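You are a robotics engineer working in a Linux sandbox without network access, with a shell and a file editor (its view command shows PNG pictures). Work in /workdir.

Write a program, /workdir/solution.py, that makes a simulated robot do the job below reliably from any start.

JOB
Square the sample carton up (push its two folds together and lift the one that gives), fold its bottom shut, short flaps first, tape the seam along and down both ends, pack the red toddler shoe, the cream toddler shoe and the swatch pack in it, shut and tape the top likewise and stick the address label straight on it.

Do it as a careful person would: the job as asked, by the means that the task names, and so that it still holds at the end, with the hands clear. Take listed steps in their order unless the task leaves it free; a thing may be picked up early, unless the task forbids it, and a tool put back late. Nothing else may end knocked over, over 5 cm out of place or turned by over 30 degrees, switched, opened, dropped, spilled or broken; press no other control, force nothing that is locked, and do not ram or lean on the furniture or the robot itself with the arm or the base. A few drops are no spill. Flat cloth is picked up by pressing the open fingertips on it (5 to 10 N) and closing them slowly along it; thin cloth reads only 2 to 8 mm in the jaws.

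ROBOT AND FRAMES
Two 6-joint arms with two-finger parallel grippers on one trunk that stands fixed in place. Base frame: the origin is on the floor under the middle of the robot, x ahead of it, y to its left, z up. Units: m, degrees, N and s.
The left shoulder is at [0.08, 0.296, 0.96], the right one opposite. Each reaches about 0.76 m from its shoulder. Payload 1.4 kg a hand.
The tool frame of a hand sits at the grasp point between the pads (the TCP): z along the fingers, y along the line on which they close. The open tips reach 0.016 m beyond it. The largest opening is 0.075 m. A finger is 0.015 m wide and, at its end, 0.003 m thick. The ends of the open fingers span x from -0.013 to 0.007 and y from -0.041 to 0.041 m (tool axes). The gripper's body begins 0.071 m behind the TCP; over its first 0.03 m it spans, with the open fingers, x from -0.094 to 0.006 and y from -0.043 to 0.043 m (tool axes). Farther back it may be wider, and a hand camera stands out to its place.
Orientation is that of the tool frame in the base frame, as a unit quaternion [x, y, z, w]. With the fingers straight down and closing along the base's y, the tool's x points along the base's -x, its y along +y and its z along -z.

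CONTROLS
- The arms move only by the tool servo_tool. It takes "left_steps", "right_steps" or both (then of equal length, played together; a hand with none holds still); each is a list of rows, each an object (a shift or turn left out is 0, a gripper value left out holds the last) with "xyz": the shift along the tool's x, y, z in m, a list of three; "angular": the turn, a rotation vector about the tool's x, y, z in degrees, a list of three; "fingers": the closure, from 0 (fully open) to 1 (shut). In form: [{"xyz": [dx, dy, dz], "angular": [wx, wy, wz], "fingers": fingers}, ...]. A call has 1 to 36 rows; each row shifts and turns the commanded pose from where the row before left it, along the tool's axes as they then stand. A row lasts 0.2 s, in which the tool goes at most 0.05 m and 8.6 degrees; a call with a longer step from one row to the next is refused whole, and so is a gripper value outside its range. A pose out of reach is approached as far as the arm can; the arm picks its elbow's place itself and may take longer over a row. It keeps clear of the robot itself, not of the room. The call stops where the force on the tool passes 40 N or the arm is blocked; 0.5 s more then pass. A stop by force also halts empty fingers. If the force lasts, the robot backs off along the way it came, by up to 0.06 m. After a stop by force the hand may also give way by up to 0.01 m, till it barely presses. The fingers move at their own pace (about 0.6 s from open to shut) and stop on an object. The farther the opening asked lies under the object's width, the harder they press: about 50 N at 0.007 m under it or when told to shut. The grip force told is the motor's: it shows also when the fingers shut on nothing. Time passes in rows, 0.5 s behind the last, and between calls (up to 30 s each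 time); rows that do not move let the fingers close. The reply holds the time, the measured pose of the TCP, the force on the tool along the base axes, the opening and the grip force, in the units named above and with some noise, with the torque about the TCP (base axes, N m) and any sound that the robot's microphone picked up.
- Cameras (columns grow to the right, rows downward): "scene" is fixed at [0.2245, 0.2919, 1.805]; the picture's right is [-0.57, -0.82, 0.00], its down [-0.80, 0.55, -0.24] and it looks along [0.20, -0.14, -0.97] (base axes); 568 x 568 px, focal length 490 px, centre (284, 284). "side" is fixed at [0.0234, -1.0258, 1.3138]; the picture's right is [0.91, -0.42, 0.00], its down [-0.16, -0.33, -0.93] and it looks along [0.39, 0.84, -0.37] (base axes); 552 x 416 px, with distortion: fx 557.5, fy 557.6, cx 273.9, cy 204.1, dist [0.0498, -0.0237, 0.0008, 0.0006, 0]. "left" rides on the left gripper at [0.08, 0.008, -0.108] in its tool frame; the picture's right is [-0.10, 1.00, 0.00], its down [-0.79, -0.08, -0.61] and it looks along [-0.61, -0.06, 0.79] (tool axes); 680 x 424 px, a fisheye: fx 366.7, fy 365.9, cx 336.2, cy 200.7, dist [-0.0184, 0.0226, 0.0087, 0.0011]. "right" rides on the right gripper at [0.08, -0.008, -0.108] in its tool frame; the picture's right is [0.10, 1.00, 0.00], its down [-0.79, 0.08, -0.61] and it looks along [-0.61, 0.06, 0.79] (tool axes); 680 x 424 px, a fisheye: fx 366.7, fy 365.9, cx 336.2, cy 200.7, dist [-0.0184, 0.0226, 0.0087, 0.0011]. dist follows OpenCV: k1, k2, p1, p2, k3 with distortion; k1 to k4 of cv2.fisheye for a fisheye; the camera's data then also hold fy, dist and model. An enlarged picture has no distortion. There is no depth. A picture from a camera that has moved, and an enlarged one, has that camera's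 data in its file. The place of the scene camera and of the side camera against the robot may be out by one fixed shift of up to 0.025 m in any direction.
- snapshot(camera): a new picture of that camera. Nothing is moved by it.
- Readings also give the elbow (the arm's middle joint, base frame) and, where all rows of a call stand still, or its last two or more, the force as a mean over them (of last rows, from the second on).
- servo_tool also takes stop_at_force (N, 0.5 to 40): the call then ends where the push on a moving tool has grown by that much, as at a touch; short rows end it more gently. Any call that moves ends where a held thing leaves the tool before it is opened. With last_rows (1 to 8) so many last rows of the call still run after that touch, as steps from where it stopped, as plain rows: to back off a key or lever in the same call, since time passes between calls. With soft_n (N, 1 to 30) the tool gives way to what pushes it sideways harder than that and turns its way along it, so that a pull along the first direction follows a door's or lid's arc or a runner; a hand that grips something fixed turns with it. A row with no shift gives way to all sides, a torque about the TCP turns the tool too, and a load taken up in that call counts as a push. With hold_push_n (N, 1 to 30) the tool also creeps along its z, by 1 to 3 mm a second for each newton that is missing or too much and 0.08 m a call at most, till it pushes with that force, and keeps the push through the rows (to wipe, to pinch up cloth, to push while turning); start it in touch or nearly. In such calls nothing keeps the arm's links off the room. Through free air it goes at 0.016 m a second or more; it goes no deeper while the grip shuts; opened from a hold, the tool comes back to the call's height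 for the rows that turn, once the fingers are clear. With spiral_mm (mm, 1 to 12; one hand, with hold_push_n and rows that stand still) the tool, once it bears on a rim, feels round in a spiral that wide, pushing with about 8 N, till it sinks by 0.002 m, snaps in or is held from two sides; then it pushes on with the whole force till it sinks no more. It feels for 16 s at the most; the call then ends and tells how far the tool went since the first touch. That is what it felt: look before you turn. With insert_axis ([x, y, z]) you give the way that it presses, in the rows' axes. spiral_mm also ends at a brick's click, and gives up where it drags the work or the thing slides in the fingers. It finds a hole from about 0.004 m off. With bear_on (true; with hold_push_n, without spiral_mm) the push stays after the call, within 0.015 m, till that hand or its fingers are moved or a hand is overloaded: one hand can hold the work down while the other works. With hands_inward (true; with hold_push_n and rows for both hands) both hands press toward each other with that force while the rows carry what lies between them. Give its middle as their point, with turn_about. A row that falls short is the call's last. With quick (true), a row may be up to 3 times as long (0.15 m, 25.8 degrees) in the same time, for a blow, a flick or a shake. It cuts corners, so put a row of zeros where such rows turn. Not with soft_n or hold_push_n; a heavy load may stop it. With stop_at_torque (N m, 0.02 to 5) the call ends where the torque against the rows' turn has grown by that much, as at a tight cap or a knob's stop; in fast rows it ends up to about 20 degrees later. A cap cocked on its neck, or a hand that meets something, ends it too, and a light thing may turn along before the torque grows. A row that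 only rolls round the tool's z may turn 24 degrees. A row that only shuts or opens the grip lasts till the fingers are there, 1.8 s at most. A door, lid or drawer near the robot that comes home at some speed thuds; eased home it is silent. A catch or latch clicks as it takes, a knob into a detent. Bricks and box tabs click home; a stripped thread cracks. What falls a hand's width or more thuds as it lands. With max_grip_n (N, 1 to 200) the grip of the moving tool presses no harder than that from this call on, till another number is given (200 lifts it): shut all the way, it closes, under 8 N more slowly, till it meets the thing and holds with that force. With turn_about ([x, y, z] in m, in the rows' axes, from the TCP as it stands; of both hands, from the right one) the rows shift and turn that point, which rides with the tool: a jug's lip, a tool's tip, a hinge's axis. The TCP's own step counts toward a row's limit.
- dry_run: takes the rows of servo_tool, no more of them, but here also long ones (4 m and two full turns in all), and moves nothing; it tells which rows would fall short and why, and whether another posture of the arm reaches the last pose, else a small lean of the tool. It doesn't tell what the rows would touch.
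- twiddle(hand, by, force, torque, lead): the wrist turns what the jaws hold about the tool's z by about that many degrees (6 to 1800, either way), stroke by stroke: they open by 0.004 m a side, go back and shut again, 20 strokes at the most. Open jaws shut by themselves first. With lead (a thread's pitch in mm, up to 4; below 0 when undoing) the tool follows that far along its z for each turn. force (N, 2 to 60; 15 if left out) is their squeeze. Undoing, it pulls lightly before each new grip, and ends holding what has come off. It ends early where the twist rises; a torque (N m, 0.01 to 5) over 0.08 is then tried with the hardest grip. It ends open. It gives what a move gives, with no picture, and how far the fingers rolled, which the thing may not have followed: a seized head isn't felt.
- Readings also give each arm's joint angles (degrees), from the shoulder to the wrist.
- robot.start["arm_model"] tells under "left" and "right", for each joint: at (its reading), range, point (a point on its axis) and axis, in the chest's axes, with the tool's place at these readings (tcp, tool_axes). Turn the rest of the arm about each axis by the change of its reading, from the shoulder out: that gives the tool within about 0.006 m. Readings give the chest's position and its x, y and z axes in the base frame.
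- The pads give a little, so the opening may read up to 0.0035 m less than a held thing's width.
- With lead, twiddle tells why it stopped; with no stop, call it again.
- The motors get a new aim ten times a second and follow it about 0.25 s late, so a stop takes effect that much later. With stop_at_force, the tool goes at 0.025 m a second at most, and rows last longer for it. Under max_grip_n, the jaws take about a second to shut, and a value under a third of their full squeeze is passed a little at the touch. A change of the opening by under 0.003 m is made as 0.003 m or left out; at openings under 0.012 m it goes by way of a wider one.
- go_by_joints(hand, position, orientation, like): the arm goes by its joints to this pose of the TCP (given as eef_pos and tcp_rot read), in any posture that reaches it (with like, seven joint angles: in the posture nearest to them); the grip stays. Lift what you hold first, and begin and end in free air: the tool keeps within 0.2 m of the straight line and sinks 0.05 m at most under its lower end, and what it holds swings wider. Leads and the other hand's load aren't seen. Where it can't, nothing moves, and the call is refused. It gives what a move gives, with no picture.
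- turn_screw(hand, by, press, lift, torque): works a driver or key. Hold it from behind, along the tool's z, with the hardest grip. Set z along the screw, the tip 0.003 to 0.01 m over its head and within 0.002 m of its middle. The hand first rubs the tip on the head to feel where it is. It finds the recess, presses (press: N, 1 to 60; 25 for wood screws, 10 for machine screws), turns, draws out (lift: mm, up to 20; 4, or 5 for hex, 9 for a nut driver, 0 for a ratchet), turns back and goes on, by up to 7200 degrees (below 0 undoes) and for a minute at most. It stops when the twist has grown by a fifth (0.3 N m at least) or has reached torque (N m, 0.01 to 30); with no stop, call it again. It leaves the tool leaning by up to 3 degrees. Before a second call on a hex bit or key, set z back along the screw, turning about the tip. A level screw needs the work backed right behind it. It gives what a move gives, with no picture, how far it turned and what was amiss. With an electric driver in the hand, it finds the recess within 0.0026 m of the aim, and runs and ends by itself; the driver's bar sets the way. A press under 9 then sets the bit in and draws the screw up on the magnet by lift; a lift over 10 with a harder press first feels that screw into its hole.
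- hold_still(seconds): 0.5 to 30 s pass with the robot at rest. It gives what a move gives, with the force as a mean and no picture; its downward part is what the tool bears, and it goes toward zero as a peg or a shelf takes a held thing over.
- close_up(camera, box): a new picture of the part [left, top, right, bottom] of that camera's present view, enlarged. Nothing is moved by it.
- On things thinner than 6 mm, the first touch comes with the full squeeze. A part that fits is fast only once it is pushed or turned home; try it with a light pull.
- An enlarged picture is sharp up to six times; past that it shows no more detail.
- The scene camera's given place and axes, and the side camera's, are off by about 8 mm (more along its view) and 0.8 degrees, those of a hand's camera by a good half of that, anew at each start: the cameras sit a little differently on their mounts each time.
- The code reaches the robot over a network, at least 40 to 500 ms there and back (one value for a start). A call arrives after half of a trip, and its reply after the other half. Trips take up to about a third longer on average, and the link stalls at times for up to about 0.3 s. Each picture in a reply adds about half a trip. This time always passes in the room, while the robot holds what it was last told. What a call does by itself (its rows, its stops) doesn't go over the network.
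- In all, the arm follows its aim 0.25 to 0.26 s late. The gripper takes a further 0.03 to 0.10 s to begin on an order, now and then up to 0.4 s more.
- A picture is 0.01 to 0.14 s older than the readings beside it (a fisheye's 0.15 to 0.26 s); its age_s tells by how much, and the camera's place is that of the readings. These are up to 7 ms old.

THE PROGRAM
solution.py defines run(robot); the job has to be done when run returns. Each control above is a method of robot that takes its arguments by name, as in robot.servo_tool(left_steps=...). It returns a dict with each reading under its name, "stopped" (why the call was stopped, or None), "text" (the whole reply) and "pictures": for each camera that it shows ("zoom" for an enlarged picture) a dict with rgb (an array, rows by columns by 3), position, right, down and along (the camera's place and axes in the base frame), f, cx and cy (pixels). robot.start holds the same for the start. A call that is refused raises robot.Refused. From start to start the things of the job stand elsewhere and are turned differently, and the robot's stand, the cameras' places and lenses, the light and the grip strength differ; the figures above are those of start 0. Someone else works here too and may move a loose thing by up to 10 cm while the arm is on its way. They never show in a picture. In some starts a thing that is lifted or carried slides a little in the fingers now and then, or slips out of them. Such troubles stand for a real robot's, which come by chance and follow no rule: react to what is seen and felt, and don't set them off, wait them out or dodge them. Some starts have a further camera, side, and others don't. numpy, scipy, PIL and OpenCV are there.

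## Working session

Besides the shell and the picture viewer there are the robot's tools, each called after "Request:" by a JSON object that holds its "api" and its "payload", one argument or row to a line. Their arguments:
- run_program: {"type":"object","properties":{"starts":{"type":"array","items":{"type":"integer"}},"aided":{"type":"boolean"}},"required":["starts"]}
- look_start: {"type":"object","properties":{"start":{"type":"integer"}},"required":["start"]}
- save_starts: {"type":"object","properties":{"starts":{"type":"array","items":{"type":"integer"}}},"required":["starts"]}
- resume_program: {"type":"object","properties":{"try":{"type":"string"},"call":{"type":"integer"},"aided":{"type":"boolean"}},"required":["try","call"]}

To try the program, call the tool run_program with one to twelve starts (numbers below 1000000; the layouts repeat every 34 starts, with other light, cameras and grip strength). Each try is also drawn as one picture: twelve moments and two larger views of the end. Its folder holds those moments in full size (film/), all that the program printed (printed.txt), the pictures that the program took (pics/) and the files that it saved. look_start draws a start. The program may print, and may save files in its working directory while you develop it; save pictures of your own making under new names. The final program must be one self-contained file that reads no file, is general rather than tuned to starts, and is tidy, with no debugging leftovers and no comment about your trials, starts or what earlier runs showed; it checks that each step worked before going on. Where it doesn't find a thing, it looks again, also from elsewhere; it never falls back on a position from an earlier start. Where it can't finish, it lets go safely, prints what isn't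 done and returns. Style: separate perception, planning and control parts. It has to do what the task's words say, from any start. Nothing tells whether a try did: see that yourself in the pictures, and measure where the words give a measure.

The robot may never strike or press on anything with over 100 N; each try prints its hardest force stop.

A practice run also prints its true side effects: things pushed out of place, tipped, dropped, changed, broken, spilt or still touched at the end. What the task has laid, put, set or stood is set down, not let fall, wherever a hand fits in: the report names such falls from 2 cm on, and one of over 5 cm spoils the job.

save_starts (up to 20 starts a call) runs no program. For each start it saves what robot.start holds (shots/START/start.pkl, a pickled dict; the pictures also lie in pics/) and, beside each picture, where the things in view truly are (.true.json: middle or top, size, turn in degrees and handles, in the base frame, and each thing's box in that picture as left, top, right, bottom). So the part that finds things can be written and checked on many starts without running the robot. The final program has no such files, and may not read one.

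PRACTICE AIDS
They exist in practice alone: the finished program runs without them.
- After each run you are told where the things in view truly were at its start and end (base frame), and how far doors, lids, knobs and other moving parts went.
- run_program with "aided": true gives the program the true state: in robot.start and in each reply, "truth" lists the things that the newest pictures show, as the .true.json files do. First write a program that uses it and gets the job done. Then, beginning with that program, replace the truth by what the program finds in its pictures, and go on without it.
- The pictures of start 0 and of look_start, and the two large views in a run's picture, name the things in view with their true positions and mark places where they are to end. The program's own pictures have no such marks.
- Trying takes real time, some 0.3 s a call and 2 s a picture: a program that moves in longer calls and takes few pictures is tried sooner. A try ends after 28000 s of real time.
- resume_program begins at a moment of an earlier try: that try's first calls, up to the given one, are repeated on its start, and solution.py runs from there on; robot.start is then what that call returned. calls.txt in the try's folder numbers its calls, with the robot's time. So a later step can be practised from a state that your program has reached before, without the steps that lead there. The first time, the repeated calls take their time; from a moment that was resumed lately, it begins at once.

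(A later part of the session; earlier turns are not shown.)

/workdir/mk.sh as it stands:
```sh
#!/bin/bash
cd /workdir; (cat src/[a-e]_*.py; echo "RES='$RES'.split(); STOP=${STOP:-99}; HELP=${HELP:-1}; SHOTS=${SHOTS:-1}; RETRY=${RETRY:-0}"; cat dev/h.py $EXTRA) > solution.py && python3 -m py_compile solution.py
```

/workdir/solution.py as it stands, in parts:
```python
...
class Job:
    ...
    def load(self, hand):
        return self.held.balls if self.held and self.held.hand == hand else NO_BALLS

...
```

```bash
cd /workdir && sed -i "s/^_CLASSES = .*/_CLASSES = {n: c for n, c in list(globals().items()) if isinstance(c, type) and c.__module__ == __name__}/" dev/h.py && cat > dev/smoke.py <<'E'
import runpy,pickle,os,tempfile
os.chdir(tempfile.mkdtemp())
class R:
    class Refused(Exception): pass
    start=pickle.load(open('/workdir/shots/0/start.pkl','rb'))
    def servo_tool(s,**k): print('smoke ok'); os._exit(0)
runpy.run_path('/workdir/solution.py')['run'](R())
E
echo '[ -n "$RES" ] || python3 -u dev/smoke.py' >> mk.sh; HELP=0 SHOTS=0 RETRY=1 ./mk.sh; rm -rf runs/063_*
```

```text
smoke ok
```

Request:
{"api": "run_program", "payload": {
  "starts": [104,105,106,107,108,109,110,111,112,89,98,99],
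  "aided": true
}}

```text
start 104: the program ran to its end; ended at 1512 s after 579 calls; force stops 0; side effects: none; picture: runs/064_start104/film.png
truly, at the start (base frame, m): toddler shoe middle [0.448, 0.265, 0.762], turned -1.0 degrees; sample carton inside top [0.406, -0.073, 0.828], turned -89.0 degrees; toddler shoe middle [0.413, 0.405, 0.763], turned 123.0 degrees; swatch pack middle [0.65, 0.285, 0.752], turned -148.0 degrees; address label middle [0.405, -0.438, 0.815], turned -103.0 degrees; sample carton front bottom flap middle [0.357, -0.073, 0.742], turned to 0.0 degrees (shut 90.0, open 0.0); sample carton back bottom flap middle [0.359, -0.243, 0.752], turned to 0.0 degrees (shut 90.0, open 0.0); sample carton left bottom flap middle [0.361, -0.038, 0.749], turned to 0.0 degrees (shut 90.0, open 0.0); sample carton right bottom flap middle [0.363, -0.278, 0.745], turned to -0.0 degrees (shut 90.0, open 0.0); sample carton back wall middle [0.452, -0.242, 0.752], turned to 178.0 degrees (shut 90.0, open 0.0); sample carton left wall middle [0.451, -0.037, 0.749], turned to 2.0 degrees (shut 90.0, open 0.0); sample carton front top flap middle [0.545, -0.071, 0.742], turned to 0.0 degrees (shut 90.0, open 0.0); sample carton left top flap middle [0.541, -0.036, 0.749], turned to 0.0 degrees (shut 90.0, open 0.0); sample carton back top flap middle [0.546, -0.241, 0.752], turned to 0.0 degrees (shut 90.0, open 0.0); label feeder middle [0.431, -0.443, 0.777], turned -103.0 degrees; red tape gun middle [0.511, 0.14, 0.769], turned 8.0 degrees
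truly, at the end (base frame, m): sample carton middle [0.375, -0.084, 0.792], turned 61.0 degrees; toddler shoe middle [0.435, -0.081, 0.769], turned 58.0 degrees; sample carton inside top [0.451, -0.126, 0.748], turned 61.0 degrees; toddler shoe middle [0.498, -0.115, 0.768], turned -114.0 degrees; swatch pack middle [0.415, -0.19, 0.76], turned 63.0 degrees; address label middle [0.418, -0.098, 0.845], turned -29.0 degrees; label feeder middle [0.431, -0.444, 0.777], turned -102.0 degrees; sample carton left wall middle [0.392, -0.231, 0.792], turned to 89.0 degrees (shut 90.0, open 0.0); sample carton left top flap middle [0.412, -0.193, 0.839], turned to 89.9 degrees (shut 90.0, open 0.0)
truly, parts that move: sample carton front bottom flap turns from 90 (shut) to 0 (open) degrees: 0 at the start, 0 to 90.8 on the way, 90 at the end; sample carton back bottom flap turns from 90 (shut) to 0 (open) degrees: 0 at the start, -5.3 to 90.7 on the way, 90 at the end; sample carton left bottom flap turns from 90 (shut) to 0 (open) degrees: 0 at the start, 0 to 151.6 on the way, 89.7 at the end; sample carton right bottom flap turns from 90 (shut) to 0 (open) degrees: -0 at the start, -0 to 163.1 on the way, 89.7 at the end; sample carton back wall turns from 90 (shut) to 0 (open) degrees: 178 at the start, 45 to 178 on the way, 91 at the end; sample carton left wall turns from 90 (shut) to 0 (open) degrees: 2 at the start, 2 to 135 on the way, 89 at the end; sample carton front top flap turns from 90 (shut) to 0 (open) degrees: 0 at the start, -0.6 to 90.3 on the way, 90.1 at the end; sample carton left top flap turns from 90 (shut) to 0 (open) degrees: 0 at the start, -0.9 to 113.4 on the way, 89.9 at the end
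done 1511.4

start 105: the program ran to its end; ended at 1501 s after 572 calls; force stops 0; side effects: none; picture: runs/064_start105/film.png
truly, at the start (base frame, m): sample carton middle [0.495, -0.087, 0.742], turned -179.0 degrees; toddler shoe middle [0.345, 0.248, 0.762], turned -1.0 degrees; sample carton inside top [0.494, -0.042, 0.828], turned -179.0 degrees; toddler shoe middle [0.402, 0.392, 0.763], turned -99.0 degrees; swatch pack middle [0.49, 0.267, 0.752], turned -94.0 degrees; address label middle [0.343, -0.448, 0.815], turned -93.0 degrees; label feeder middle [0.369, -0.45, 0.777], turned -93.0 degrees; sample carton back top flap middle [0.326, -0.182, 0.752], turned to 0.0 degrees (shut 90.0, open 0.0); sample carton right top flap middle [0.291, -0.179, 0.745], turned to -0.0 degrees (shut 90.0, open 0.0); sample carton front top flap middle [0.496, -0.18, 0.742], turned to 0.0 degrees (shut 90.0, open 0.0); sample carton back wall middle [0.325, -0.088, 0.752], turned to 178.0 degrees (shut 90.0, open 0.0); sample carton left top flap middle [0.531, -0.176, 0.749], turned to 0.0 degrees (shut 90.0, open 0.0); cream jar middle [0.225, -0.838, 0.763], turned -93.0 degrees
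truly, at the end (base frame, m): sample carton middle [0.27, -0.116, 0.792], turned 70.0 degrees; toddler shoe middle [0.328, -0.096, 0.768], turned 70.0 degrees; sample carton inside top [0.352, -0.146, 0.748], turned 70.0 degrees; toddler shoe middle [0.394, -0.115, 0.768], turned -110.0 degrees; swatch pack middle [0.321, -0.218, 0.76], turned 72.0 degrees; address label middle [0.32, -0.131, 0.845], turned -21.0 degrees; label feeder middle [0.369, -0.45, 0.777], turned -93.0 degrees; sample carton left wall middle [0.31, -0.258, 0.792], turned to 88.6 degrees (shut 90.0, open 0.0); sample carton left top flap middle [0.324, -0.217, 0.839], turned to 89.9 degrees (shut 90.0, open 0.0); cream jar middle [0.225, -0.838, 0.763], turned -93.0 degrees; sample carton left bottom flap middle [0.324, -0.217, 0.745], turned to 89.7 degrees (shut 90.0, open 0.0); sample carton front top flap middle [0.311, -0.131, 0.843], turned to 90.1 degrees (shut 90.0, open 0.0)
truly, parts that move: sample carton back top flap turns from 90 (shut) to 0 (open) degrees: 0 at the start, -1.5 to 90.3 on the way, 90.2 at the end; sample carton right top flap turns from 90 (shut) to 0 (open) degrees: -0 at the start, -0.5 to 111.9 on the way, 89.9 at the end; sample carton front top flap turns from 90 (shut) to 0 (open) degrees: 0 at the start, 0 to 90.3 on the way, 90.1 at the end; sample carton back wall turns from 90 (shut) to 0 (open) degrees: 178 at the start, 45 to 178 on the way, 91.4 at the end; sample carton left top flap turns from 90 (shut) to 0 (open) degrees: 0 at the start, -0.3 to 115.2 on the way, 89.9 at the end; sample carton back bottom flap turns from 90 (shut) to 0 (open) degrees: 0 at the start, -5.5 to 90.6 on the way, 90 at the end; sample carton right bottom flap turns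 from 90 (shut) to 0 (open) degrees: -0 at the start, -0 to 160.6 on the way, 89.7 at the end; sample carton front bottom flap turns from 90 (shut) to 0 (open) degrees: 0 at the start, 0 to 90.6 on the way, 90 at the end
Trying again: a flap does not go down.
Trying again: what the fingers held has left them.
done 1500.8

start 106: the program ran to its end; ended at 1797 s after 846 calls; force stops 0; side effects: none; picture: runs/064_start106/film.png
truly, at the start (base frame, m): toddler shoe middle [0.532, 0.359, 0.762], turned -160.0 degrees; sample carton inside top [0.463, 0.017, 0.828], turned -83.0 degrees; toddler shoe middle [0.543, 0.508, 0.763], turned 174.0 degrees; swatch pack middle [0.674, 0.367, 0.752], turned -167.0 degrees; address label middle [0.589, -0.348, 0.815], turned -106.0 degrees; sample carton left bottom flap middle [0.413, 0.046, 0.749], turned to 0.0 degrees (shut 90.0, open 0.0); sample carton front bottom flap middle [0.414, 0.011, 0.742], turned to 0.0 degrees (shut 90.0, open 0.0); sample carton back bottom flap middle [0.435, -0.158, 0.752], turned to 0.0 degrees (shut 90.0, open 0.0); sample carton left wall middle [0.503, 0.057, 0.749], turned to 2.0 degrees (shut 90.0, open 0.0); sample carton right bottom flap middle [0.443, -0.192, 0.745], turned to -0.0 degrees (shut 90.0, open 0.0); sample carton back wall middle [0.528, -0.146, 0.752], turned to 178.0 degrees (shut 90.0, open 0.0); sample carton right wall middle [0.533, -0.181, 0.745], turned to 2.0 degrees (shut 90.0, open 0.0); sample carton left top flap middle [0.592, 0.068, 0.749], turned to 0.0 degrees (shut 90.0, open 0.0); sample carton front top flap middle [0.6, 0.034, 0.742], turned to 0.0 degrees (shut 90.0, open 0.0); sample carton back top flap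 middle [0.621, -0.135, 0.752], turned to 0.0 degrees (shut 90.0, open 0.0)
truly, at the end (base frame, m): sample carton middle [0.427, -0.056, 0.792], turned 79.0 degrees; toddler shoe middle [0.488, -0.026, 0.768], turned -101.0 degrees; sample carton inside top [0.512, -0.072, 0.748], turned 79.0 degrees; toddler shoe middle [0.55, -0.036, 0.768], turned -102.0 degrees; swatch pack middle [0.502, -0.143, 0.76], turned 80.0 degrees; address label middle [0.589, -0.348, 0.815], turned -106.0 degrees; sample carton right top flap middle [0.527, 0.005, 0.839], turned to 90.0 degrees (shut 90.0, open 0.0); sample carton right wall middle [0.535, 0.048, 0.792], turned to 89.8 degrees (shut 90.0, open 0.0); label feeder middle [0.614, -0.355, 0.777], turned -106.0 degrees; sample carton front top flap middle [0.47, -0.064, 0.843], turned to 90.2 degrees (shut 90.0, open 0.0); sample carton left wall middle [0.49, -0.192, 0.792], turned to 89.8 degrees (shut 90.0, open 0.0); sample carton left top flap middle [0.498, -0.149, 0.839], turned to 90.0 degrees (shut 90.0, open 0.0); sample carton right bottom flap middle [0.527, 0.005, 0.745], turned to 89.7 degrees (shut 90.0, open 0.0); sample carton back top flap middle [0.555, -0.08, 0.843], turned to 90.3 degrees (shut 90.0, open 0.0); sample carton front bottom flap middle [0.47, -0.064, 0.742], turned to 90.0 degrees (shut 90.0, open 0.0); sample carton left bottom flap middle [0.498, -0.149, 0.745], turned to 89.7 degrees (shut 90.0, open 0.0)
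truly, parts that move: sample carton left bottom flap turns from 90 (shut) to 0 (open) degrees: 0 at the start, 0 to 142.8 on the way, 89.7 at the end; sample carton front bottom flap turns from 90 (shut) to 0 (open) degrees: 0 at the start, -1.5 to 91 on the way, 90 at the end; sample carton back bottom flap turns from 90 (shut) to 0 (open) degrees: 0 at the start, -4.4 to 91 on the way, 90 at the end; sample carton left wall turns from 90 (shut) to 0 (open) degrees: 2 at the start, 2 to 135 on the way, 89.8 at the end; sample carton right bottom flap turns from 90 (shut) to 0 (open) degrees: -0 at the start, -0 to 169.8 on the way, 89.7 at the end; sample carton back wall turns from 90 (shut) to 0 (open) degrees: 178 at the start, 45 to 178 on the way, 90.2 at the end; sample carton right wall turns from 90 (shut) to 0 (open) degrees: 2 at the start, 2 to 135 on the way, 89.8 at the end; sample carton left top flap turns from 90 (shut) to 0 (open) degrees: 0 at the start, -0.6 to 112.3 on the way, 90 at the end
Trying again: the tape does not cover the seam.
Trying again: what the fingers held has left them.
Trying again: the gun is nowhere to be seen.
Trying again: the gun is nowhere to be seen.
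Trying again: the gun is nowhere to be seen.
Trying again: the gun is nowhere to be seen.
Trying again: the gun is nowhere to be seen.
FAILED 14 tape the top GivenUp(Trouble('the gun is nowhere to be seen'))

start 107: the program ran to its end; ended at 1492 s after 512 calls; force stops 0; side effects: none; picture: runs/064_start107/film.png
truly, at the start (base frame, m): toddler shoe middle [0.395, 0.424, 0.762], turned 2.0 degrees; sample carton inside top [0.439, -0.04, 0.828], turned -91.0 degrees; toddler shoe middle [0.384, 0.321, 0.763], turned 11.0 degrees; swatch pack middle [0.578, 0.352, 0.752], turned 60.0 degrees; address label middle [0.439, -0.43, 0.815], turned -91.0 degrees; label feeder middle [0.465, -0.43, 0.777], turned -91.0 degrees; sample carton right bottom flap middle [0.388, -0.243, 0.745], turned to -0.0 degrees (shut 90.0, open 0.0); sample carton back bottom flap middle [0.385, -0.208, 0.752], turned to 0.0 degrees (shut 90.0, open 0.0); sample carton back wall middle [0.479, -0.211, 0.752], turned to 178.0 degrees (shut 90.0, open 0.0); sample carton back top flap middle [0.573, -0.213, 0.752], turned to 0.0 degrees (shut 90.0, open 0.0)
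truly, at the end (base frame, m): sample carton middle [0.389, -0.085, 0.792], turned 75.0 degrees; toddler shoe middle [0.451, -0.058, 0.768], turned 72.0 degrees; sample carton inside top [0.473, -0.107, 0.748], turned 75.0 degrees; toddler shoe middle [0.511, -0.072, 0.769], turned 74.0 degrees; swatch pack middle [0.454, -0.185, 0.76], turned -103.0 degrees; address label middle [0.427, -0.092, 0.845], turned -14.0 degrees; label feeder middle [0.465, -0.431, 0.777], turned -91.0 degrees; cream jar middle [0.332, -0.822, 0.763], turned -91.0 degrees
truly, parts that move: sample carton right bottom flap turns from 90 (shut) to 0 (open) degrees: -0 at the start, -0 to 161.9 on the way, 89.7 at the end; sample carton back bottom flap turns from 90 (shut) to 0 (open) degrees: 0 at the start, -5 to 90.7 on the way, 90 at the end; sample carton back wall turns from 90 (shut) to 0 (open) degrees: 178 at the start, 45 to 178 on the way, 91.1 at the end; sample carton back top flap turns from 90 (shut) to 0 (open) degrees: 0 at the start, -1 to 90.3 on the way, 90.1 at the end; sample carton left bottom flap turns from 90 (shut) to 0 (open) degrees: 0 at the start, 0 to 153.3 on the way, 89.7 at the end; sample carton front bottom flap turns from 90 (shut) to 0 (open) degrees: 0 at the start, 0 to 90.8 on the way, 90 at the end; sample carton left wall turns from 90 (shut) to 0 (open) degrees: 2 at the start, 2 to 135 on the way, 88.9 at the end; sample carton left top flap turns from 90 (shut) to 0 (open) degrees: 0 at the start, 0 to 112.8 on the way, 89.9 at the end
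done 1490.4

start 108: the program ran to its end; ended at 1652 s after 556 calls; force stops 1, the hardest at 43 N; side effects: none; picture: runs/064_start108/film.png
truly, at the start (base frame, m): toddler shoe middle [0.427, 0.28, 0.762], turned -4.0 degrees; sample carton inside top [0.286, -0.027, 0.828], turned -90.0 degrees; toddler shoe middle [0.474, 0.439, 0.763], turned 127.0 degrees; swatch pack middle [0.31, 0.474, 0.752], turned -150.0 degrees; address label middle [0.423, -0.44, 0.815], turned -57.0 degrees; sample carton left bottom flap middle [0.241, 0.008, 0.749], turned to 0.0 degrees (shut 90.0, open 0.0); sample carton front bottom flap middle [0.237, -0.027, 0.742], turned to 0.0 degrees (shut 90.0, open 0.0); sample carton left wall middle [0.331, 0.009, 0.749], turned to 2.0 degrees (shut 90.0, open 0.0); sample carton left top flap middle [0.42, 0.009, 0.749], turned to 0.0 degrees (shut 90.0, open 0.0); sample carton back bottom flap middle [0.237, -0.197, 0.752], turned to 0.0 degrees (shut 90.0, open 0.0); sample carton front top flap middle [0.424, -0.026, 0.742], turned to 0.0 degrees (shut 90.0, open 0.0); sample carton back wall middle [0.331, -0.196, 0.752], turned to 178.0 degrees (shut 90.0, open 0.0); red tape gun middle [0.409, 0.151, 0.769], turned 9.0 degrees; sample carton right bottom flap middle [0.241, -0.232, 0.745], turned to -0.0 degrees (shut 90.0, open 0.0); sample carton right wall middle [0.331, -0.232, 0.745], turned to 2.0 degrees (shut 90.0, open 0.0); sample carton back top flap middle [0.425, -0.196, 0.752], turned to 0.0 degrees (shut 90.0, open 0.0)
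truly, at the end (base frame, m): sample carton middle [0.291, -0.216, 0.792], turned 111.0 degrees; toddler shoe middle [0.313, -0.16, 0.768], turned 111.0 degrees; sample carton inside top [0.372, -0.185, 0.748], turned 111.0 degrees; toddler shoe middle [0.388, -0.154, 0.768], turned -64.0 degrees; swatch pack middle [0.396, -0.257, 0.76], turned 110.0 degrees; address label middle [0.334, -0.193, 0.845], turned 17.0 degrees; label feeder middle [0.445, -0.426, 0.777], turned -57.0 degrees; sample carton left top flap middle [0.401, -0.26, 0.839], turned to 89.9 degrees (shut 90.0, open 0.0); sample carton front top flap middle [0.332, -0.2, 0.843], turned to 90.2 degrees (shut 90.0, open 0.0); sample carton left wall middle [0.416, -0.3, 0.792], turned to 90.7 degrees (shut 90.0, open 0.0); cream jar middle [0.289, -0.813, 0.763], turned -88.0 degrees; sample carton left bottom flap middle [0.401, -0.26, 0.745], turned to 89.7 degrees (shut 90.0, open 0.0)
truly, parts that move: sample carton left bottom flap turns from 90 (shut) to 0 (open) degrees: 0 at the start, 0 to 154.7 on the way, 89.7 at the end; sample carton front bottom flap turns from 90 (shut) to 0 (open) degrees: 0 at the start, -1.5 to 90.6 on the way, 90 at the end; sample carton left wall turns from 90 (shut) to 0 (open) degrees: 2 at the start, 2 to 135 on the way, 90.7 at the end; sample carton left top flap turns from 90 (shut) to 0 (open) degrees: 0 at the start, -1.4 to 114.9 on the way, 89.9 at the end; sample carton back bottom flap turns from 90 (shut) to 0 (open) degrees: 0 at the start, -14.5 to 90.5 on the way, 90 at the end; sample carton front top flap turns from 90 (shut) to 0 (open) degrees: 0 at the start, -0.6 to 90.3 on the way, 90.2 at the end; sample carton back wall turns from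 90 (shut) to 0 (open) degrees: 178 at the start, 45 to 178 on the way, 89.3 at the end; sample carton right bottom flap turns from 90 (shut) to 0 (open) degrees: -0 at the start, -0 to 160.4 on the way, 89.7 at the end
Trying again: stopped in row 14 (right hand): the force on the tool passed its limit at 43 N (the readings are from after the stop); the commanded pose is now the measured one.
done 1650.7

start 109: the program ran to its end; ended at 1950 s after 827 calls; force stops 0; side effects: none; picture: runs/064_start109/film.png
truly, at the start (base frame, m): toddler shoe middle [0.395, 0.512, 0.762], turned -162.0 degrees; sample carton inside top [0.405, 0.054, 0.828], turned -84.0 degrees; toddler shoe middle [0.423, 0.388, 0.763], turned -142.0 degrees; swatch pack middle [0.622, 0.432, 0.752], turned -39.0 degrees; address label middle [0.586, -0.396, 0.815], turned -77.0 degrees; sample carton back bottom flap middle [0.373, -0.12, 0.752], turned to 0.0 degrees (shut 90.0, open 0.0); sample carton front bottom flap middle [0.356, 0.049, 0.742], turned to 0.0 degrees (shut 90.0, open 0.0); sample carton left bottom flap middle [0.356, 0.084, 0.749], turned to 0.0 degrees (shut 90.0, open 0.0); sample carton right bottom flap middle [0.38, -0.155, 0.745], turned to -0.0 degrees (shut 90.0, open 0.0); sample carton back wall middle [0.466, -0.111, 0.752], turned to 178.0 degrees (shut 90.0, open 0.0); sample carton left wall middle [0.446, 0.093, 0.749], turned to 2.0 degrees (shut 90.0, open 0.0); sample carton right wall middle [0.47, -0.146, 0.745], turned to 2.0 degrees (shut 90.0, open 0.0); sample carton back top flap middle [0.559, -0.101, 0.752], turned to 0.0 degrees (shut 90.0, open 0.0); sample carton front top flap middle [0.543, 0.068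, 0.742], turned to 0.0 degrees (shut 90.0, open 0.0); sample carton left top flap middle [0.535, 0.102, 0.749], turned to 0.0 degrees (shut 90.0, open 0.0); sample carton right top flap middle [0.559, -0.137, 0.745], turned to -0.0 degrees (shut 90.0, open 0.0)
truly, at the end (base frame, m): sample carton middle [0.403, -0.114, 0.792], turned 73.0 degrees; toddler shoe middle [0.472, -0.09, 0.768], turned -108.0 degrees; sample carton inside top [0.486, -0.139, 0.748], turned 73.0 degrees; toddler shoe middle [0.526, -0.11, 0.768], turned -110.0 degrees; swatch pack middle [0.464, -0.217, 0.76], turned -106.0 degrees; address label middle [0.586, -0.396, 0.815], turned -77.0 degrees; sample carton left top flap middle [0.463, -0.214, 0.839], turned to 90.0 degrees (shut 90.0, open 0.0); sample carton left wall middle [0.451, -0.256, 0.792], turned to 89.7 degrees (shut 90.0, open 0.0); label feeder middle [0.611, -0.39, 0.777], turned -77.0 degrees; sample carton right wall middle [0.522, -0.023, 0.792], turned to 89.7 degrees (shut 90.0, open 0.0); sample carton right top flap middle [0.51, -0.064, 0.839], turned to 90.0 degrees (shut 90.0, open 0.0); sample carton back top flap middle [0.528, -0.152, 0.843], turned to 90.3 degrees (shut 90.0, open 0.0); sample carton left bottom flap middle [0.463, -0.214, 0.745], turned to 89.7 degrees (shut 90.0, open 0.0); sample carton front top flap middle [0.445, -0.127, 0.843], turned to 90.2 degrees (shut 90.0, open 0.0); sample carton back wall middle [0.57, -0.164, 0.792], turned to 90.3 degrees (shut 90.0, open 0.0); sample carton right bottom flap middle [0.51, -0.064, 0.745], turned to 89.7 degrees (shut 90.0, open 0.0)
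truly, parts that move: sample carton back bottom flap turns from 90 (shut) to 0 (open) degrees: 0 at the start, -5.2 to 90.8 on the way, 90 at the end; sample carton front bottom flap turns from 90 (shut) to 0 (open) degrees: 0 at the start, 0 to 90.9 on the way, 90 at the end; sample carton left bottom flap turns from 90 (shut) to 0 (open) degrees: 0 at the start, 0 to 157 on the way, 89.7 at the end; sample carton right bottom flap turns from 90 (shut) to 0 (open) degrees: -0 at the start, -0 to 159.5 on the way, 89.7 at the end; sample carton back wall turns from 90 (shut) to 0 (open) degrees: 178 at the start, 45 to 178 on the way, 90.3 at the end; sample carton left wall turns from 90 (shut) to 0 (open) degrees: 2 at the start, 2 to 135 on the way, 89.7 at the end; sample carton right wall turns from 90 (shut) to 0 (open) degrees: 2 at the start, 2 to 135 on the way, 89.7 at the end; sample carton back top flap turns from 90 (shut) to 0 (open) degrees: 0 at the start, -2.2 to 90.3 on the way, 90.3 at the end
Trying again: the fingers missed the cream shoe.
Trying again: what the fingers held has left them.
Trying again: the gun is nowhere to be seen.
Trying again: the gun is nowhere to be seen.
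Trying again: the gun is nowhere to be seen.
Trying again: the gun is nowhere to be seen.
Trying again: the gun is nowhere to be seen.
FAILED 14 tape the top GivenUp(Trouble('the gun is nowhere to be seen'))

start 110: the program ran to its end; ended at 571 s after 209 calls; force stops 0; side effects: none; picture: runs/064_start110/film.png
truly, at the start (base frame, m): sample carton middle [0.384, 0.043, 0.742], turned -91.0 degrees; toddler shoe middle [0.318, 0.348, 0.762], turned 1.0 degrees; sample carton inside top [0.34, 0.043, 0.828], turned -91.0 degrees; toddler shoe middle [0.535, 0.468, 0.763], turned -95.0 degrees; swatch pack middle [0.447, 0.458, 0.752], turned -164.0 degrees; address label middle [0.345, -0.347, 0.815], turned -91.0 degrees; label feeder middle [0.371, -0.347, 0.777], turned -91.0 degrees; red tape gun middle [0.4, 0.231, 0.769], turned 9.0 degrees; sample carton left bottom flap middle [0.295, 0.079, 0.749], turned to 0.0 degrees (shut 90.0, open 0.0); sample carton left wall middle [0.385, 0.078, 0.749], turned to 2.0 degrees (shut 90.0, open 0.0); sample carton right bottom flap middle [0.292, -0.161, 0.745], turned to -0.0 degrees (shut 90.0, open 0.0); sample carton front bottom flap middle [0.291, 0.044, 0.742], turned to 0.0 degrees (shut 90.0, open 0.0); sample carton right wall middle [0.382, -0.163, 0.745], turned to 2.0 degrees (shut 90.0, open 0.0); sample carton left top flap middle [0.475, 0.077, 0.749], turned to 0.0 degrees (shut 90.0, open 0.0); sample carton back bottom flap middle [0.289, -0.126, 0.752], turned to 0.0 degrees (shut 90.0, open 0.0); sample carton back wall middle [0.383, -0.127, 0.752], turned to 178.0 degrees (shut 90.0, open 0.0)
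truly, at the end (base frame, m): sample carton middle [0.463, -0.142, 0.876], turned 61.0 degrees; toddler shoe middle [0.318, 0.348, 0.762], turned 1.0 degrees; sample carton inside top [0.388, -0.099, 0.921], turned 61.0 degrees; toddler shoe middle [0.535, 0.468, 0.763], turned -95.0 degrees; swatch pack middle [0.447, 0.458, 0.752], turned -164.0 degrees; address label middle [0.345, -0.347, 0.815], turned -91.0 degrees; cream jar middle [0.244, -0.741, 0.763], turned -91.0 degrees; label feeder middle [0.371, -0.347, 0.777], turned -91.0 degrees; sample carton left wall middle [0.327, -0.206, 0.876], turned to 90.1 degrees (shut 90.0, open 0.0); buffing brush middle [0.321, -0.777, 0.761], turned -87.0 degrees; sample carton left bottom flap middle [0.348, -0.168, 0.916], turned to 99.9 degrees (shut 90.0, open 0.0); cream jar middle [0.243, -0.821, 0.763], turned -91.0 degrees; sample carton left top flap middle [0.327, -0.206, 0.787], turned to -0.0 degrees (shut 90.0, open 0.0)
truly, parts that move: sample carton left bottom flap turns from 90 (shut) to 0 (open) degrees: 0 at the start, 0 to 153.2 on the way, 99.9 at the end; sample carton left wall turns from 90 (shut) to 0 (open) degrees: 2 at the start, 2 to 135 on the way, 90.1 at the end; sample carton right bottom flap turns from 90 (shut) to 0 (open) degrees: -0 at the start, -0 to 166 on the way, 101.3 at the end; sample carton front bottom flap turns from 90 (shut) to 0 (open) degrees: 0 at the start, 0 to 90.9 on the way, 90.9 at the end; sample carton right wall turns from 90 (shut) to 0 (open) degrees: 2 at the start, 2 to 135 on the way, 90.1 at the end; sample carton left top flap turns from 90 (shut) to 0 (open) degrees: 0 at the start, 0 to 0 on the way, -0 at the end; sample carton back bottom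 flap turns from 90 (shut) to 0 (open) degrees: 0 at the start, -5.2 to 90.8 on the way, 90.8 at the end; sample carton back wall turns from 90 (shut) to 0 (open) degrees: 178 at the start, 45 to 178 on the way, 89.9 at the end
Trying again: what the fingers held has left them.
Trying again: the arms have no room for it.
Trying again: the arms have no room for it.
Trying again: the arms have no room for it.
Trying again: the arms have no room for it.
Trying again: the arms have no room for it.
FAILED 5 tape the bottom GivenUp(Trouble('the arms have no room for it'))

start 111: the program ran to its end; ended at 1631 s after 589 calls; force stops 0; side effects: none; picture: runs/064_start111/film.png
truly, at the start (base frame, m): toddler shoe middle [0.387, 0.256, 0.762], turned -6.0 degrees; sample carton inside top [0.429, -0.037, 0.828], turned -111.0 degrees; toddler shoe middle [0.562, 0.297, 0.763], turned -11.0 degrees; swatch pack middle [0.367, 0.369, 0.752], turned -173.0 degrees; address label middle [0.35, -0.445, 0.815], turned -98.0 degrees; sample carton back bottom flap middle [0.322, -0.178, 0.752], turned to 0.0 degrees (shut 90.0, open 0.0); sample carton right bottom flap middle [0.313, -0.212, 0.745], turned to -0.0 degrees (shut 90.0, open 0.0); sample carton front bottom flap middle [0.383, -0.019, 0.742], turned to 0.0 degrees (shut 90.0, open 0.0); sample carton back wall middle [0.41, -0.211, 0.752], turned to 178.0 degrees (shut 90.0, open 0.0); sample carton left bottom flap middle [0.399, 0.012, 0.749], turned to 0.0 degrees (shut 90.0, open 0.0); sample carton right wall middle [0.397, -0.244, 0.745], turned to 2.0 degrees (shut 90.0, open 0.0); sample carton left wall middle [0.483, -0.02, 0.749], turned to 2.0 degrees (shut 90.0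, open 0.0); sample carton back top flap middle [0.497, -0.245, 0.752], turned to 0.0 degrees (shut 90.0, open 0.0); sample carton front top flap middle [0.558, -0.086, 0.742], turned to 0.0 degrees (shut 90.0, open 0.0); sample carton left top flap middle [0.567, -0.052, 0.749], turned to 0.0 degrees (shut 90.0, open 0.0); red tape gun middle [0.465, 0.132, 0.769], turned 8.0 degrees
truly, at the end (base frame, m): sample carton middle [0.333, -0.1, 0.792], turned 56.0 degrees; toddler shoe middle [0.397, -0.102, 0.768], turned 56.0 degrees; sample carton inside top [0.405, -0.149, 0.748], turned 56.0 degrees; toddler shoe middle [0.452, -0.133, 0.769], turned 53.0 degrees; swatch pack middle [0.362, -0.213, 0.76], turned 56.0 degrees; address label middle [0.373, -0.128, 0.845], turned -35.0 degrees; label feeder middle [0.376, -0.448, 0.777], turned -98.0 degrees; sample carton left wall middle [0.337, -0.251, 0.792], turned to 90.5 degrees (shut 90.0, open 0.0); sample carton left top flap middle [0.361, -0.215, 0.839], turned to 89.9 degrees (shut 90.0, open 0.0); cream jar middle [0.284, -0.837, 0.763], turned -92.0 degrees; sample carton left bottom flap middle [0.361, -0.215, 0.745], turned to 89.7 degrees (shut 90.0, open 0.0)
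truly, parts that move: sample carton back bottom flap turns from 90 (shut) to 0 (open) degrees: 0 at the start, -5.2 to 90.9 on the way, 90 at the end; sample carton right bottom flap turns from 90 (shut) to 0 (open) degrees: -0 at the start, -0 to 162.6 on the way, 89.7 at the end; sample carton front bottom flap turns from 90 (shut) to 0 (open) degrees: 0 at the start, 0 to 90.7 on the way, 90 at the end; sample carton back wall turns from 90 (shut) to 0 (open) degrees: 178 at the start, 45 to 178 on the way, 89.5 at the end; sample carton left bottom flap turns from 90 (shut) to 0 (open) degrees: 0 at the start, 0 to 153.5 on the way, 89.7 at the end; sample carton right wall turns from 90 (shut) to 0 (open) degrees: 2 at the start, 2 to 135 on the way, 90.5 at the end; sample carton left wall turns from 90 (shut) to 0 (open) degrees: 2 at the start, 2 to 135 on the way, 90.5 at the end; sample carton back top flap turns from 90 (shut) to 0 (open) degrees: 0 at the start, -1.5 to 90.3 on the way, 90.1 at the end
Trying again: the fingers missed the red shoe.
done 1629.7

start 112: the program ran to its end; ended at 1465 s after 553 calls; force stops 0; side effects: none; picture: runs/064_start112/film.png
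truly, at the start (base frame, m): sample carton middle [0.346, -0.08, 0.742], turned -97.0 degrees; toddler shoe middle [0.318, 0.299, 0.762], turned 175.0 degrees; sample carton inside top [0.302, -0.075, 0.828], turned -97.0 degrees; toddler shoe middle [0.48, 0.311, 0.763], turned 55.0 degrees; swatch pack middle [0.625, 0.227, 0.752], turned 16.0 degrees; address label middle [0.284, -0.442, 0.815], turned -93.0 degrees; sample carton front bottom flap middle [0.253, -0.07, 0.742], turned to 0.0 degrees (shut 90.0, open 0.0); sample carton left wall middle [0.35, -0.045, 0.749], turned to 2.0 degrees (shut 90.0, open 0.0); sample carton left bottom flap middle [0.261, -0.035, 0.749], turned to 0.0 degrees (shut 90.0, open 0.0); sample carton back wall middle [0.327, -0.249, 0.752], turned to 178.0 degrees (shut 90.0, open 0.0); sample carton back bottom flap middle [0.234, -0.238, 0.752], turned to 0.0 degrees (shut 90.0, open 0.0); sample carton front top flap middle [0.439, -0.091, 0.742], turned to 0.0 degrees (shut 90.0, open 0.0); sample carton left top flap middle [0.44, -0.056, 0.749], turned to 0.0 degrees (shut 90.0, open 0.0); red tape gun middle [0.408, 0.106, 0.769], turned 4.0 degrees; sample carton back top flap middle [0.42, -0.26, 0.752], turned to 0.0 degrees (shut 90.0, open 0.0); label feeder middle [0.31, -0.443, 0.777], turned -93.0 degrees
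truly, at the end (base frame, m): sample carton middle [0.318, -0.119, 0.792], turned 54.0 degrees; toddler shoe middle [0.383, -0.117, 0.768], turned -131.0 degrees; sample carton inside top [0.388, -0.17, 0.748], turned 54.0 degrees; toddler shoe middle [0.433, -0.152, 0.769], turned 57.0 degrees; swatch pack middle [0.349, -0.234, 0.76], turned -125.0 degrees; address label middle [0.361, -0.141, 0.845], turned -37.0 degrees; label feeder middle [0.31, -0.443, 0.777], turned -93.0 degrees; sample carton left wall middle [0.317, -0.268, 0.792], turned to 89.5 degrees (shut 90.0, open 0.0); sample carton left top flap middle [0.342, -0.233, 0.839], turned to 89.9 degrees (shut 90.0, open 0.0); sample carton left bottom flap middle [0.342, -0.233, 0.745], turned to 89.7 degrees (shut 90.0, open 0.0); cream jar middle [0.154, -0.845, 0.763], turned -96.0 degrees; sample carton back top flap middle [0.424, -0.195, 0.843], turned to 90.2 degrees (shut 90.0, open 0.0); sample carton front top flap middle [0.353, -0.145, 0.843], turned to 90.1 degrees (shut 90.0, open 0.0)
truly, parts that move: sample carton front bottom flap turns from 90 (shut) to 0 (open) degrees: 0 at the start, 0 to 90.8 on the way, 90 at the end; sample carton left wall turns from 90 (shut) to 0 (open) degrees: 2 at the start, 2 to 135 on the way, 89.5 at the end; sample carton left bottom flap turns from 90 (shut) to 0 (open) degrees: 0 at the start, 0 to 156.2 on the way, 89.7 at the end; sample carton back wall turns from 90 (shut) to 0 (open) degrees: 178 at the start, 45 to 178 on the way, 90.5 at the end; sample carton back bottom flap turns from 90 (shut) to 0 (open) degrees: 0 at the start, -9.7 to 90.8 on the way, 90 at the end; sample carton front top flap turns from 90 (shut) to 0 (open) degrees: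 0 at the start, -1 to 90.3 on the way, 90.1 at the end; sample carton left top flap turns from 90 (shut) to 0 (open) degrees: 0 at the start, -1 to 110.2 on the way, 89.9 at the end; sample carton back top flap turns from 90 (shut) to 0 (open) degrees: 0 at the start, -4.3 to 90.3 on the way, 90.2 at the end
Trying again: the fingers missed the swatch pack.
done 1464.5

start 89: the program ran to its end; ended at 1527 s after 540 calls; force stops 0; side effects: none; picture: runs/064_start89/film.png
truly, at the start (base frame, m): toddler shoe middle [0.367, 0.402, 0.762], turned 19.0 degrees; sample carton inside top [0.397, 0.058, 0.828], turned -103.0 degrees; toddler shoe middle [0.38, 0.571, 0.763], turned -112.0 degrees; swatch pack middle [0.517, 0.483, 0.752], turned 26.0 degrees; address label middle [0.536, -0.287, 0.815], turned -110.0 degrees; sample carton back bottom flap middle [0.311, -0.097, 0.752], turned to 0.0 degrees (shut 90.0, open 0.0); sample carton front bottom flap middle [0.349, 0.068, 0.742], turned to 0.0 degrees (shut 90.0, open 0.0); sample carton left bottom flap middle [0.36, 0.102, 0.749], turned to 0.0 degrees (shut 90.0, open 0.0); sample carton right bottom flap middle [0.307, -0.132, 0.745], turned to -0.0 degrees (shut 90.0, open 0.0); sample carton back wall middle [0.403, -0.118, 0.752], turned to 178.0 degrees (shut 90.0, open 0.0); sample carton left wall middle [0.448, 0.082, 0.749], turned to 2.0 degrees (shut 90.0, open 0.0); sample carton right wall middle [0.395, -0.152, 0.745], turned to 2.0 degrees (shut 90.0, open 0.0); red tape gun middle [0.44, 0.264, 0.769], turned 19.0 degrees; sample carton back top flap middle [0.494, -0.139, 0.752], turned to 0.0 degrees (shut 90.0, open 0.0); sample carton front top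 flap middle [0.532, 0.027, 0.742], turned to 0.0 degrees (shut 90.0, open 0.0); sample carton left top flap middle [0.536, 0.062, 0.749], turned to 0.0 degrees (shut 90.0, open 0.0)
truly, at the end (base frame, m): sample carton middle [0.345, -0.063, 0.792], turned 66.0 degrees; toddler shoe middle [0.403, -0.053, 0.768], turned 63.0 degrees; sample carton inside top [0.424, -0.098, 0.748], turned 66.0 degrees; toddler shoe middle [0.461, -0.069, 0.768], turned -119.0 degrees; swatch pack middle [0.394, -0.172, 0.76], turned -110.0 degrees; address label middle [0.385, -0.089, 0.846], turned -21.0 degrees; cream jar middle [0.381, -0.709, 0.763], turned -85.0 degrees; sample carton left wall middle [0.375, -0.21, 0.792], turned to 90.6 degrees (shut 90.0, open 0.0); cream jar middle [0.388, -0.788, 0.763], turned -85.0 degrees; red tape gun middle [0.442, 0.257, 0.769], turned 19.0 degrees; sample carton left top flap middle [0.393, -0.171, 0.839], turned to 89.9 degrees (shut 90.0, open 0.0)
truly, parts that move: sample carton back bottom flap turns from 90 (shut) to 0 (open) degrees: 0 at the start, -6 to 90.6 on the way, 90 at the end; sample carton front bottom flap turns from 90 (shut) to 0 (open) degrees: 0 at the start, -1.5 to 90.6 on the way, 90 at the end; sample carton left bottom flap turns from 90 (shut) to 0 (open) degrees: 0 at the start, 0 to 160.3 on the way, 89.7 at the end; sample carton right bottom flap turns from 90 (shut) to 0 (open) degrees: -0 at the start, -0.2 to 160 on the way, 89.7 at the end; sample carton back wall turns from 90 (shut) to 0 (open) degrees: 178 at the start, 45 to 178 on the way, 89.4 at the end; sample carton left wall turns from 90 (shut) to 0 (open) degrees: 2 at the start, 2 to 135 on the way, 90.6 at the end; sample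 carton right wall turns from 90 (shut) to 0 (open) degrees: 2 at the start, 2 to 135 on the way, 90.6 at the end; sample carton back top flap turns from 90 (shut) to 0 (open) degrees: 0 at the start, -1.4 to 90.3 on the way, 90.2 at the end
Trying again: the fingers do not get round the swatch pack.
done 1525.7

start 98: the program ran to its end; ended at 1633 s after 544 calls; force stops 0; side effects: none; picture: runs/064_start98/film.png
truly, at the start (base frame, m): sample carton middle [0.451, -0.054, 0.742], turned -100.0 degrees; toddler shoe middle [0.351, 0.468, 0.762], turned 89.0 degrees; sample carton inside top [0.407, -0.047, 0.828], turned -100.0 degrees; toddler shoe middle [0.613, 0.461, 0.763], turned -174.0 degrees; swatch pack middle [0.645, 0.339, 0.752], turned 78.0 degrees; address label middle [0.349, -0.441, 0.815], turned -104.0 degrees; label feeder middle [0.374, -0.447, 0.777], turned -104.0 degrees; sample carton right bottom flap middle [0.326, -0.241, 0.745], turned to -0.0 degrees (shut 90.0, open 0.0); sample carton right wall middle [0.415, -0.256, 0.745], turned to 2.0 degrees (shut 90.0, open 0.0); sample carton back bottom flap middle [0.329, -0.205, 0.752], turned to 0.0 degrees (shut 90.0, open 0.0); sample carton back wall middle [0.421, -0.222, 0.752], turned to 178.0 degrees (shut 90.0, open 0.0); sample carton back top flap middle [0.514, -0.238, 0.752], turned to 0.0 degrees (shut 90.0, open 0.0); cream jar middle [0.342, -0.806, 0.763], turned -89.0 degrees; sample carton front bottom flap middle [0.358, -0.038, 0.742], turned to 0.0 degrees (shut 90.0, open 0.0)
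truly, at the end (base frame, m): sample carton middle [0.421, -0.134, 0.792], turned 112.0 degrees; toddler shoe middle [0.463, -0.095, 0.768], turned -64.0 degrees; sample carton inside top [0.501, -0.101, 0.748], turned 112.0 degrees; toddler shoe middle [0.51, -0.064, 0.768], turned -73.0 degrees; swatch pack middle [0.543, -0.175, 0.76], turned -68.0 degrees; address label middle [0.454, -0.121, 0.845], turned 24.0 degrees; label feeder middle [0.374, -0.447, 0.777], turned -104.0 degrees; cream jar middle [0.342, -0.806, 0.763], turned -89.0 degrees
truly, parts that move: sample carton right bottom flap turns from 90 (shut) to 0 (open) degrees: -0 at the start, -0 to 158.8 on the way, 89.7 at the end; sample carton right wall turns from 90 (shut) to 0 (open) degrees: 2 at the start, 2 to 135 on the way, 91.1 at the end; sample carton back bottom flap turns from 90 (shut) to 0 (open) degrees: 0 at the start, -4.5 to 90.7 on the way, 90 at the end; sample carton back wall turns from 90 (shut) to 0 (open) degrees: 178 at the start, 45 to 178 on the way, 88.9 at the end; sample carton back top flap turns from 90 (shut) to 0 (open) degrees: 0 at the start, -1.8 to 90.3 on the way, 90.1 at the end; sample carton front bottom flap turns from 90 (shut) to 0 (open) degrees: 0 at the start, 0 to 90.5 on the way, 90 at the end; sample carton left bottom flap turns from 90 (shut) to 0 (open) degrees: 0 at the start, -0.1 to 164.4 on the way, 89.7 at the end; sample carton left wall turns from 90 (shut) to 0 (open) degrees: 2 at the start, 2 to 135 on the way, 91.1 at the end
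Trying again: a long flap stands up again.
done 1631.6

start 99: the program ran to its end; ended at 1492 s after 510 calls; force stops 0; side effects: none; picture: runs/064_start99/film.png
truly, at the start (base frame, m): sample carton middle [0.456, -0.044, 0.742], turned -101.0 degrees; toddler shoe middle [0.406, 0.334, 0.762], turned -8.0 degrees; sample carton inside top [0.413, -0.036, 0.828], turned -101.0 degrees; toddler shoe middle [0.682, 0.405, 0.763], turned -156.0 degrees; swatch pack middle [0.449, 0.512, 0.752], turned 17.0 degrees; address label middle [0.491, -0.445, 0.815], turned -73.0 degrees; red tape gun middle [0.484, 0.177, 0.769], turned 10.0 degrees; sample carton right bottom flap middle [0.33, -0.229, 0.745], turned to -0.0 degrees (shut 90.0, open 0.0); label feeder middle [0.516, -0.438, 0.777], turned -73.0 degrees; sample carton right wall middle [0.419, -0.246, 0.745], turned to 2.0 degrees (shut 90.0, open 0.0); sample carton back bottom flap middle [0.333, -0.194, 0.752], turned to 0.0 degrees (shut 90.0, open 0.0); sample carton left bottom flap middle [0.374, 0.007, 0.749], turned to 0.0 degrees (shut 90.0, open 0.0); sample carton back wall middle [0.425, -0.211, 0.752], turned to 178.0 degrees (shut 90.0, open 0.0); sample carton front bottom flap middle [0.364, -0.027, 0.742], turned to 0.0 degrees (shut 90.0, open 0.0); sample carton left wall middle [0.463, -0.009, 0.749], turned to 2.0 degrees (shut 90.0, open 0.0); sample carton back top flap middle [0.517, -0.228, 0.752], turned to 0.0 degrees (shut 90.0, open 0.0)
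truly, at the end (base frame, m): sample carton middle [0.333, -0.09, 0.792], turned 58.0 degrees; toddler shoe middle [0.387, -0.086, 0.768], turned 60.0 degrees; sample carton inside top [0.406, -0.136, 0.748], turned 58.0 degrees; toddler shoe middle [0.447, -0.121, 0.768], turned -118.0 degrees; swatch pack middle [0.368, -0.196, 0.76], turned -118.0 degrees; address label middle [0.381, -0.117, 0.845], turned -32.0 degrees; sample carton left wall middle [0.342, -0.24, 0.792], turned to 90.0 degrees (shut 90.0, open 0.0); cream jar middle [0.306, -0.783, 0.763], turned -92.0 degrees; sample carton left top flap middle [0.365, -0.203, 0.839], turned to 89.9 degrees (shut 90.0, open 0.0); label feeder middle [0.516, -0.438, 0.777], turned -73.0 degrees
truly, parts that move: sample carton right bottom flap turns from 90 (shut) to 0 (open) degrees: -0 at the start, -0 to 159.7 on the way, 89.7 at the end; sample carton right wall turns from 90 (shut) to 0 (open) degrees: 2 at the start, 2 to 135 on the way, 90 at the end; sample carton back bottom flap turns from 90 (shut) to 0 (open) degrees: 0 at the start, -5.2 to 90.8 on the way, 90 at the end; sample carton left bottom flap turns from 90 (shut) to 0 (open) degrees: 0 at the start, 0 to 161.3 on the way, 89.7 at the end; sample carton back wall turns from 90 (shut) to 0 (open) degrees: 178 at the start, 45 to 178 on the way, 90 at the end; sample carton front bottom flap turns from 90 (shut) to 0 (open) degrees: 0 at the start, 0 to 90.8 on the way, 90 at the end; sample carton left wall turns from 90 (shut) to 0 (open) degrees: 2 at the start, 2 to 135 on the way, 90 at the end; sample carton back top flap turns from 90 (shut) to 0 (open) degrees: 0 at the start, -2.6 to 90.3 on the way, 90.2 at the end
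Trying again: a flap does not go down.
done 1490.5
```

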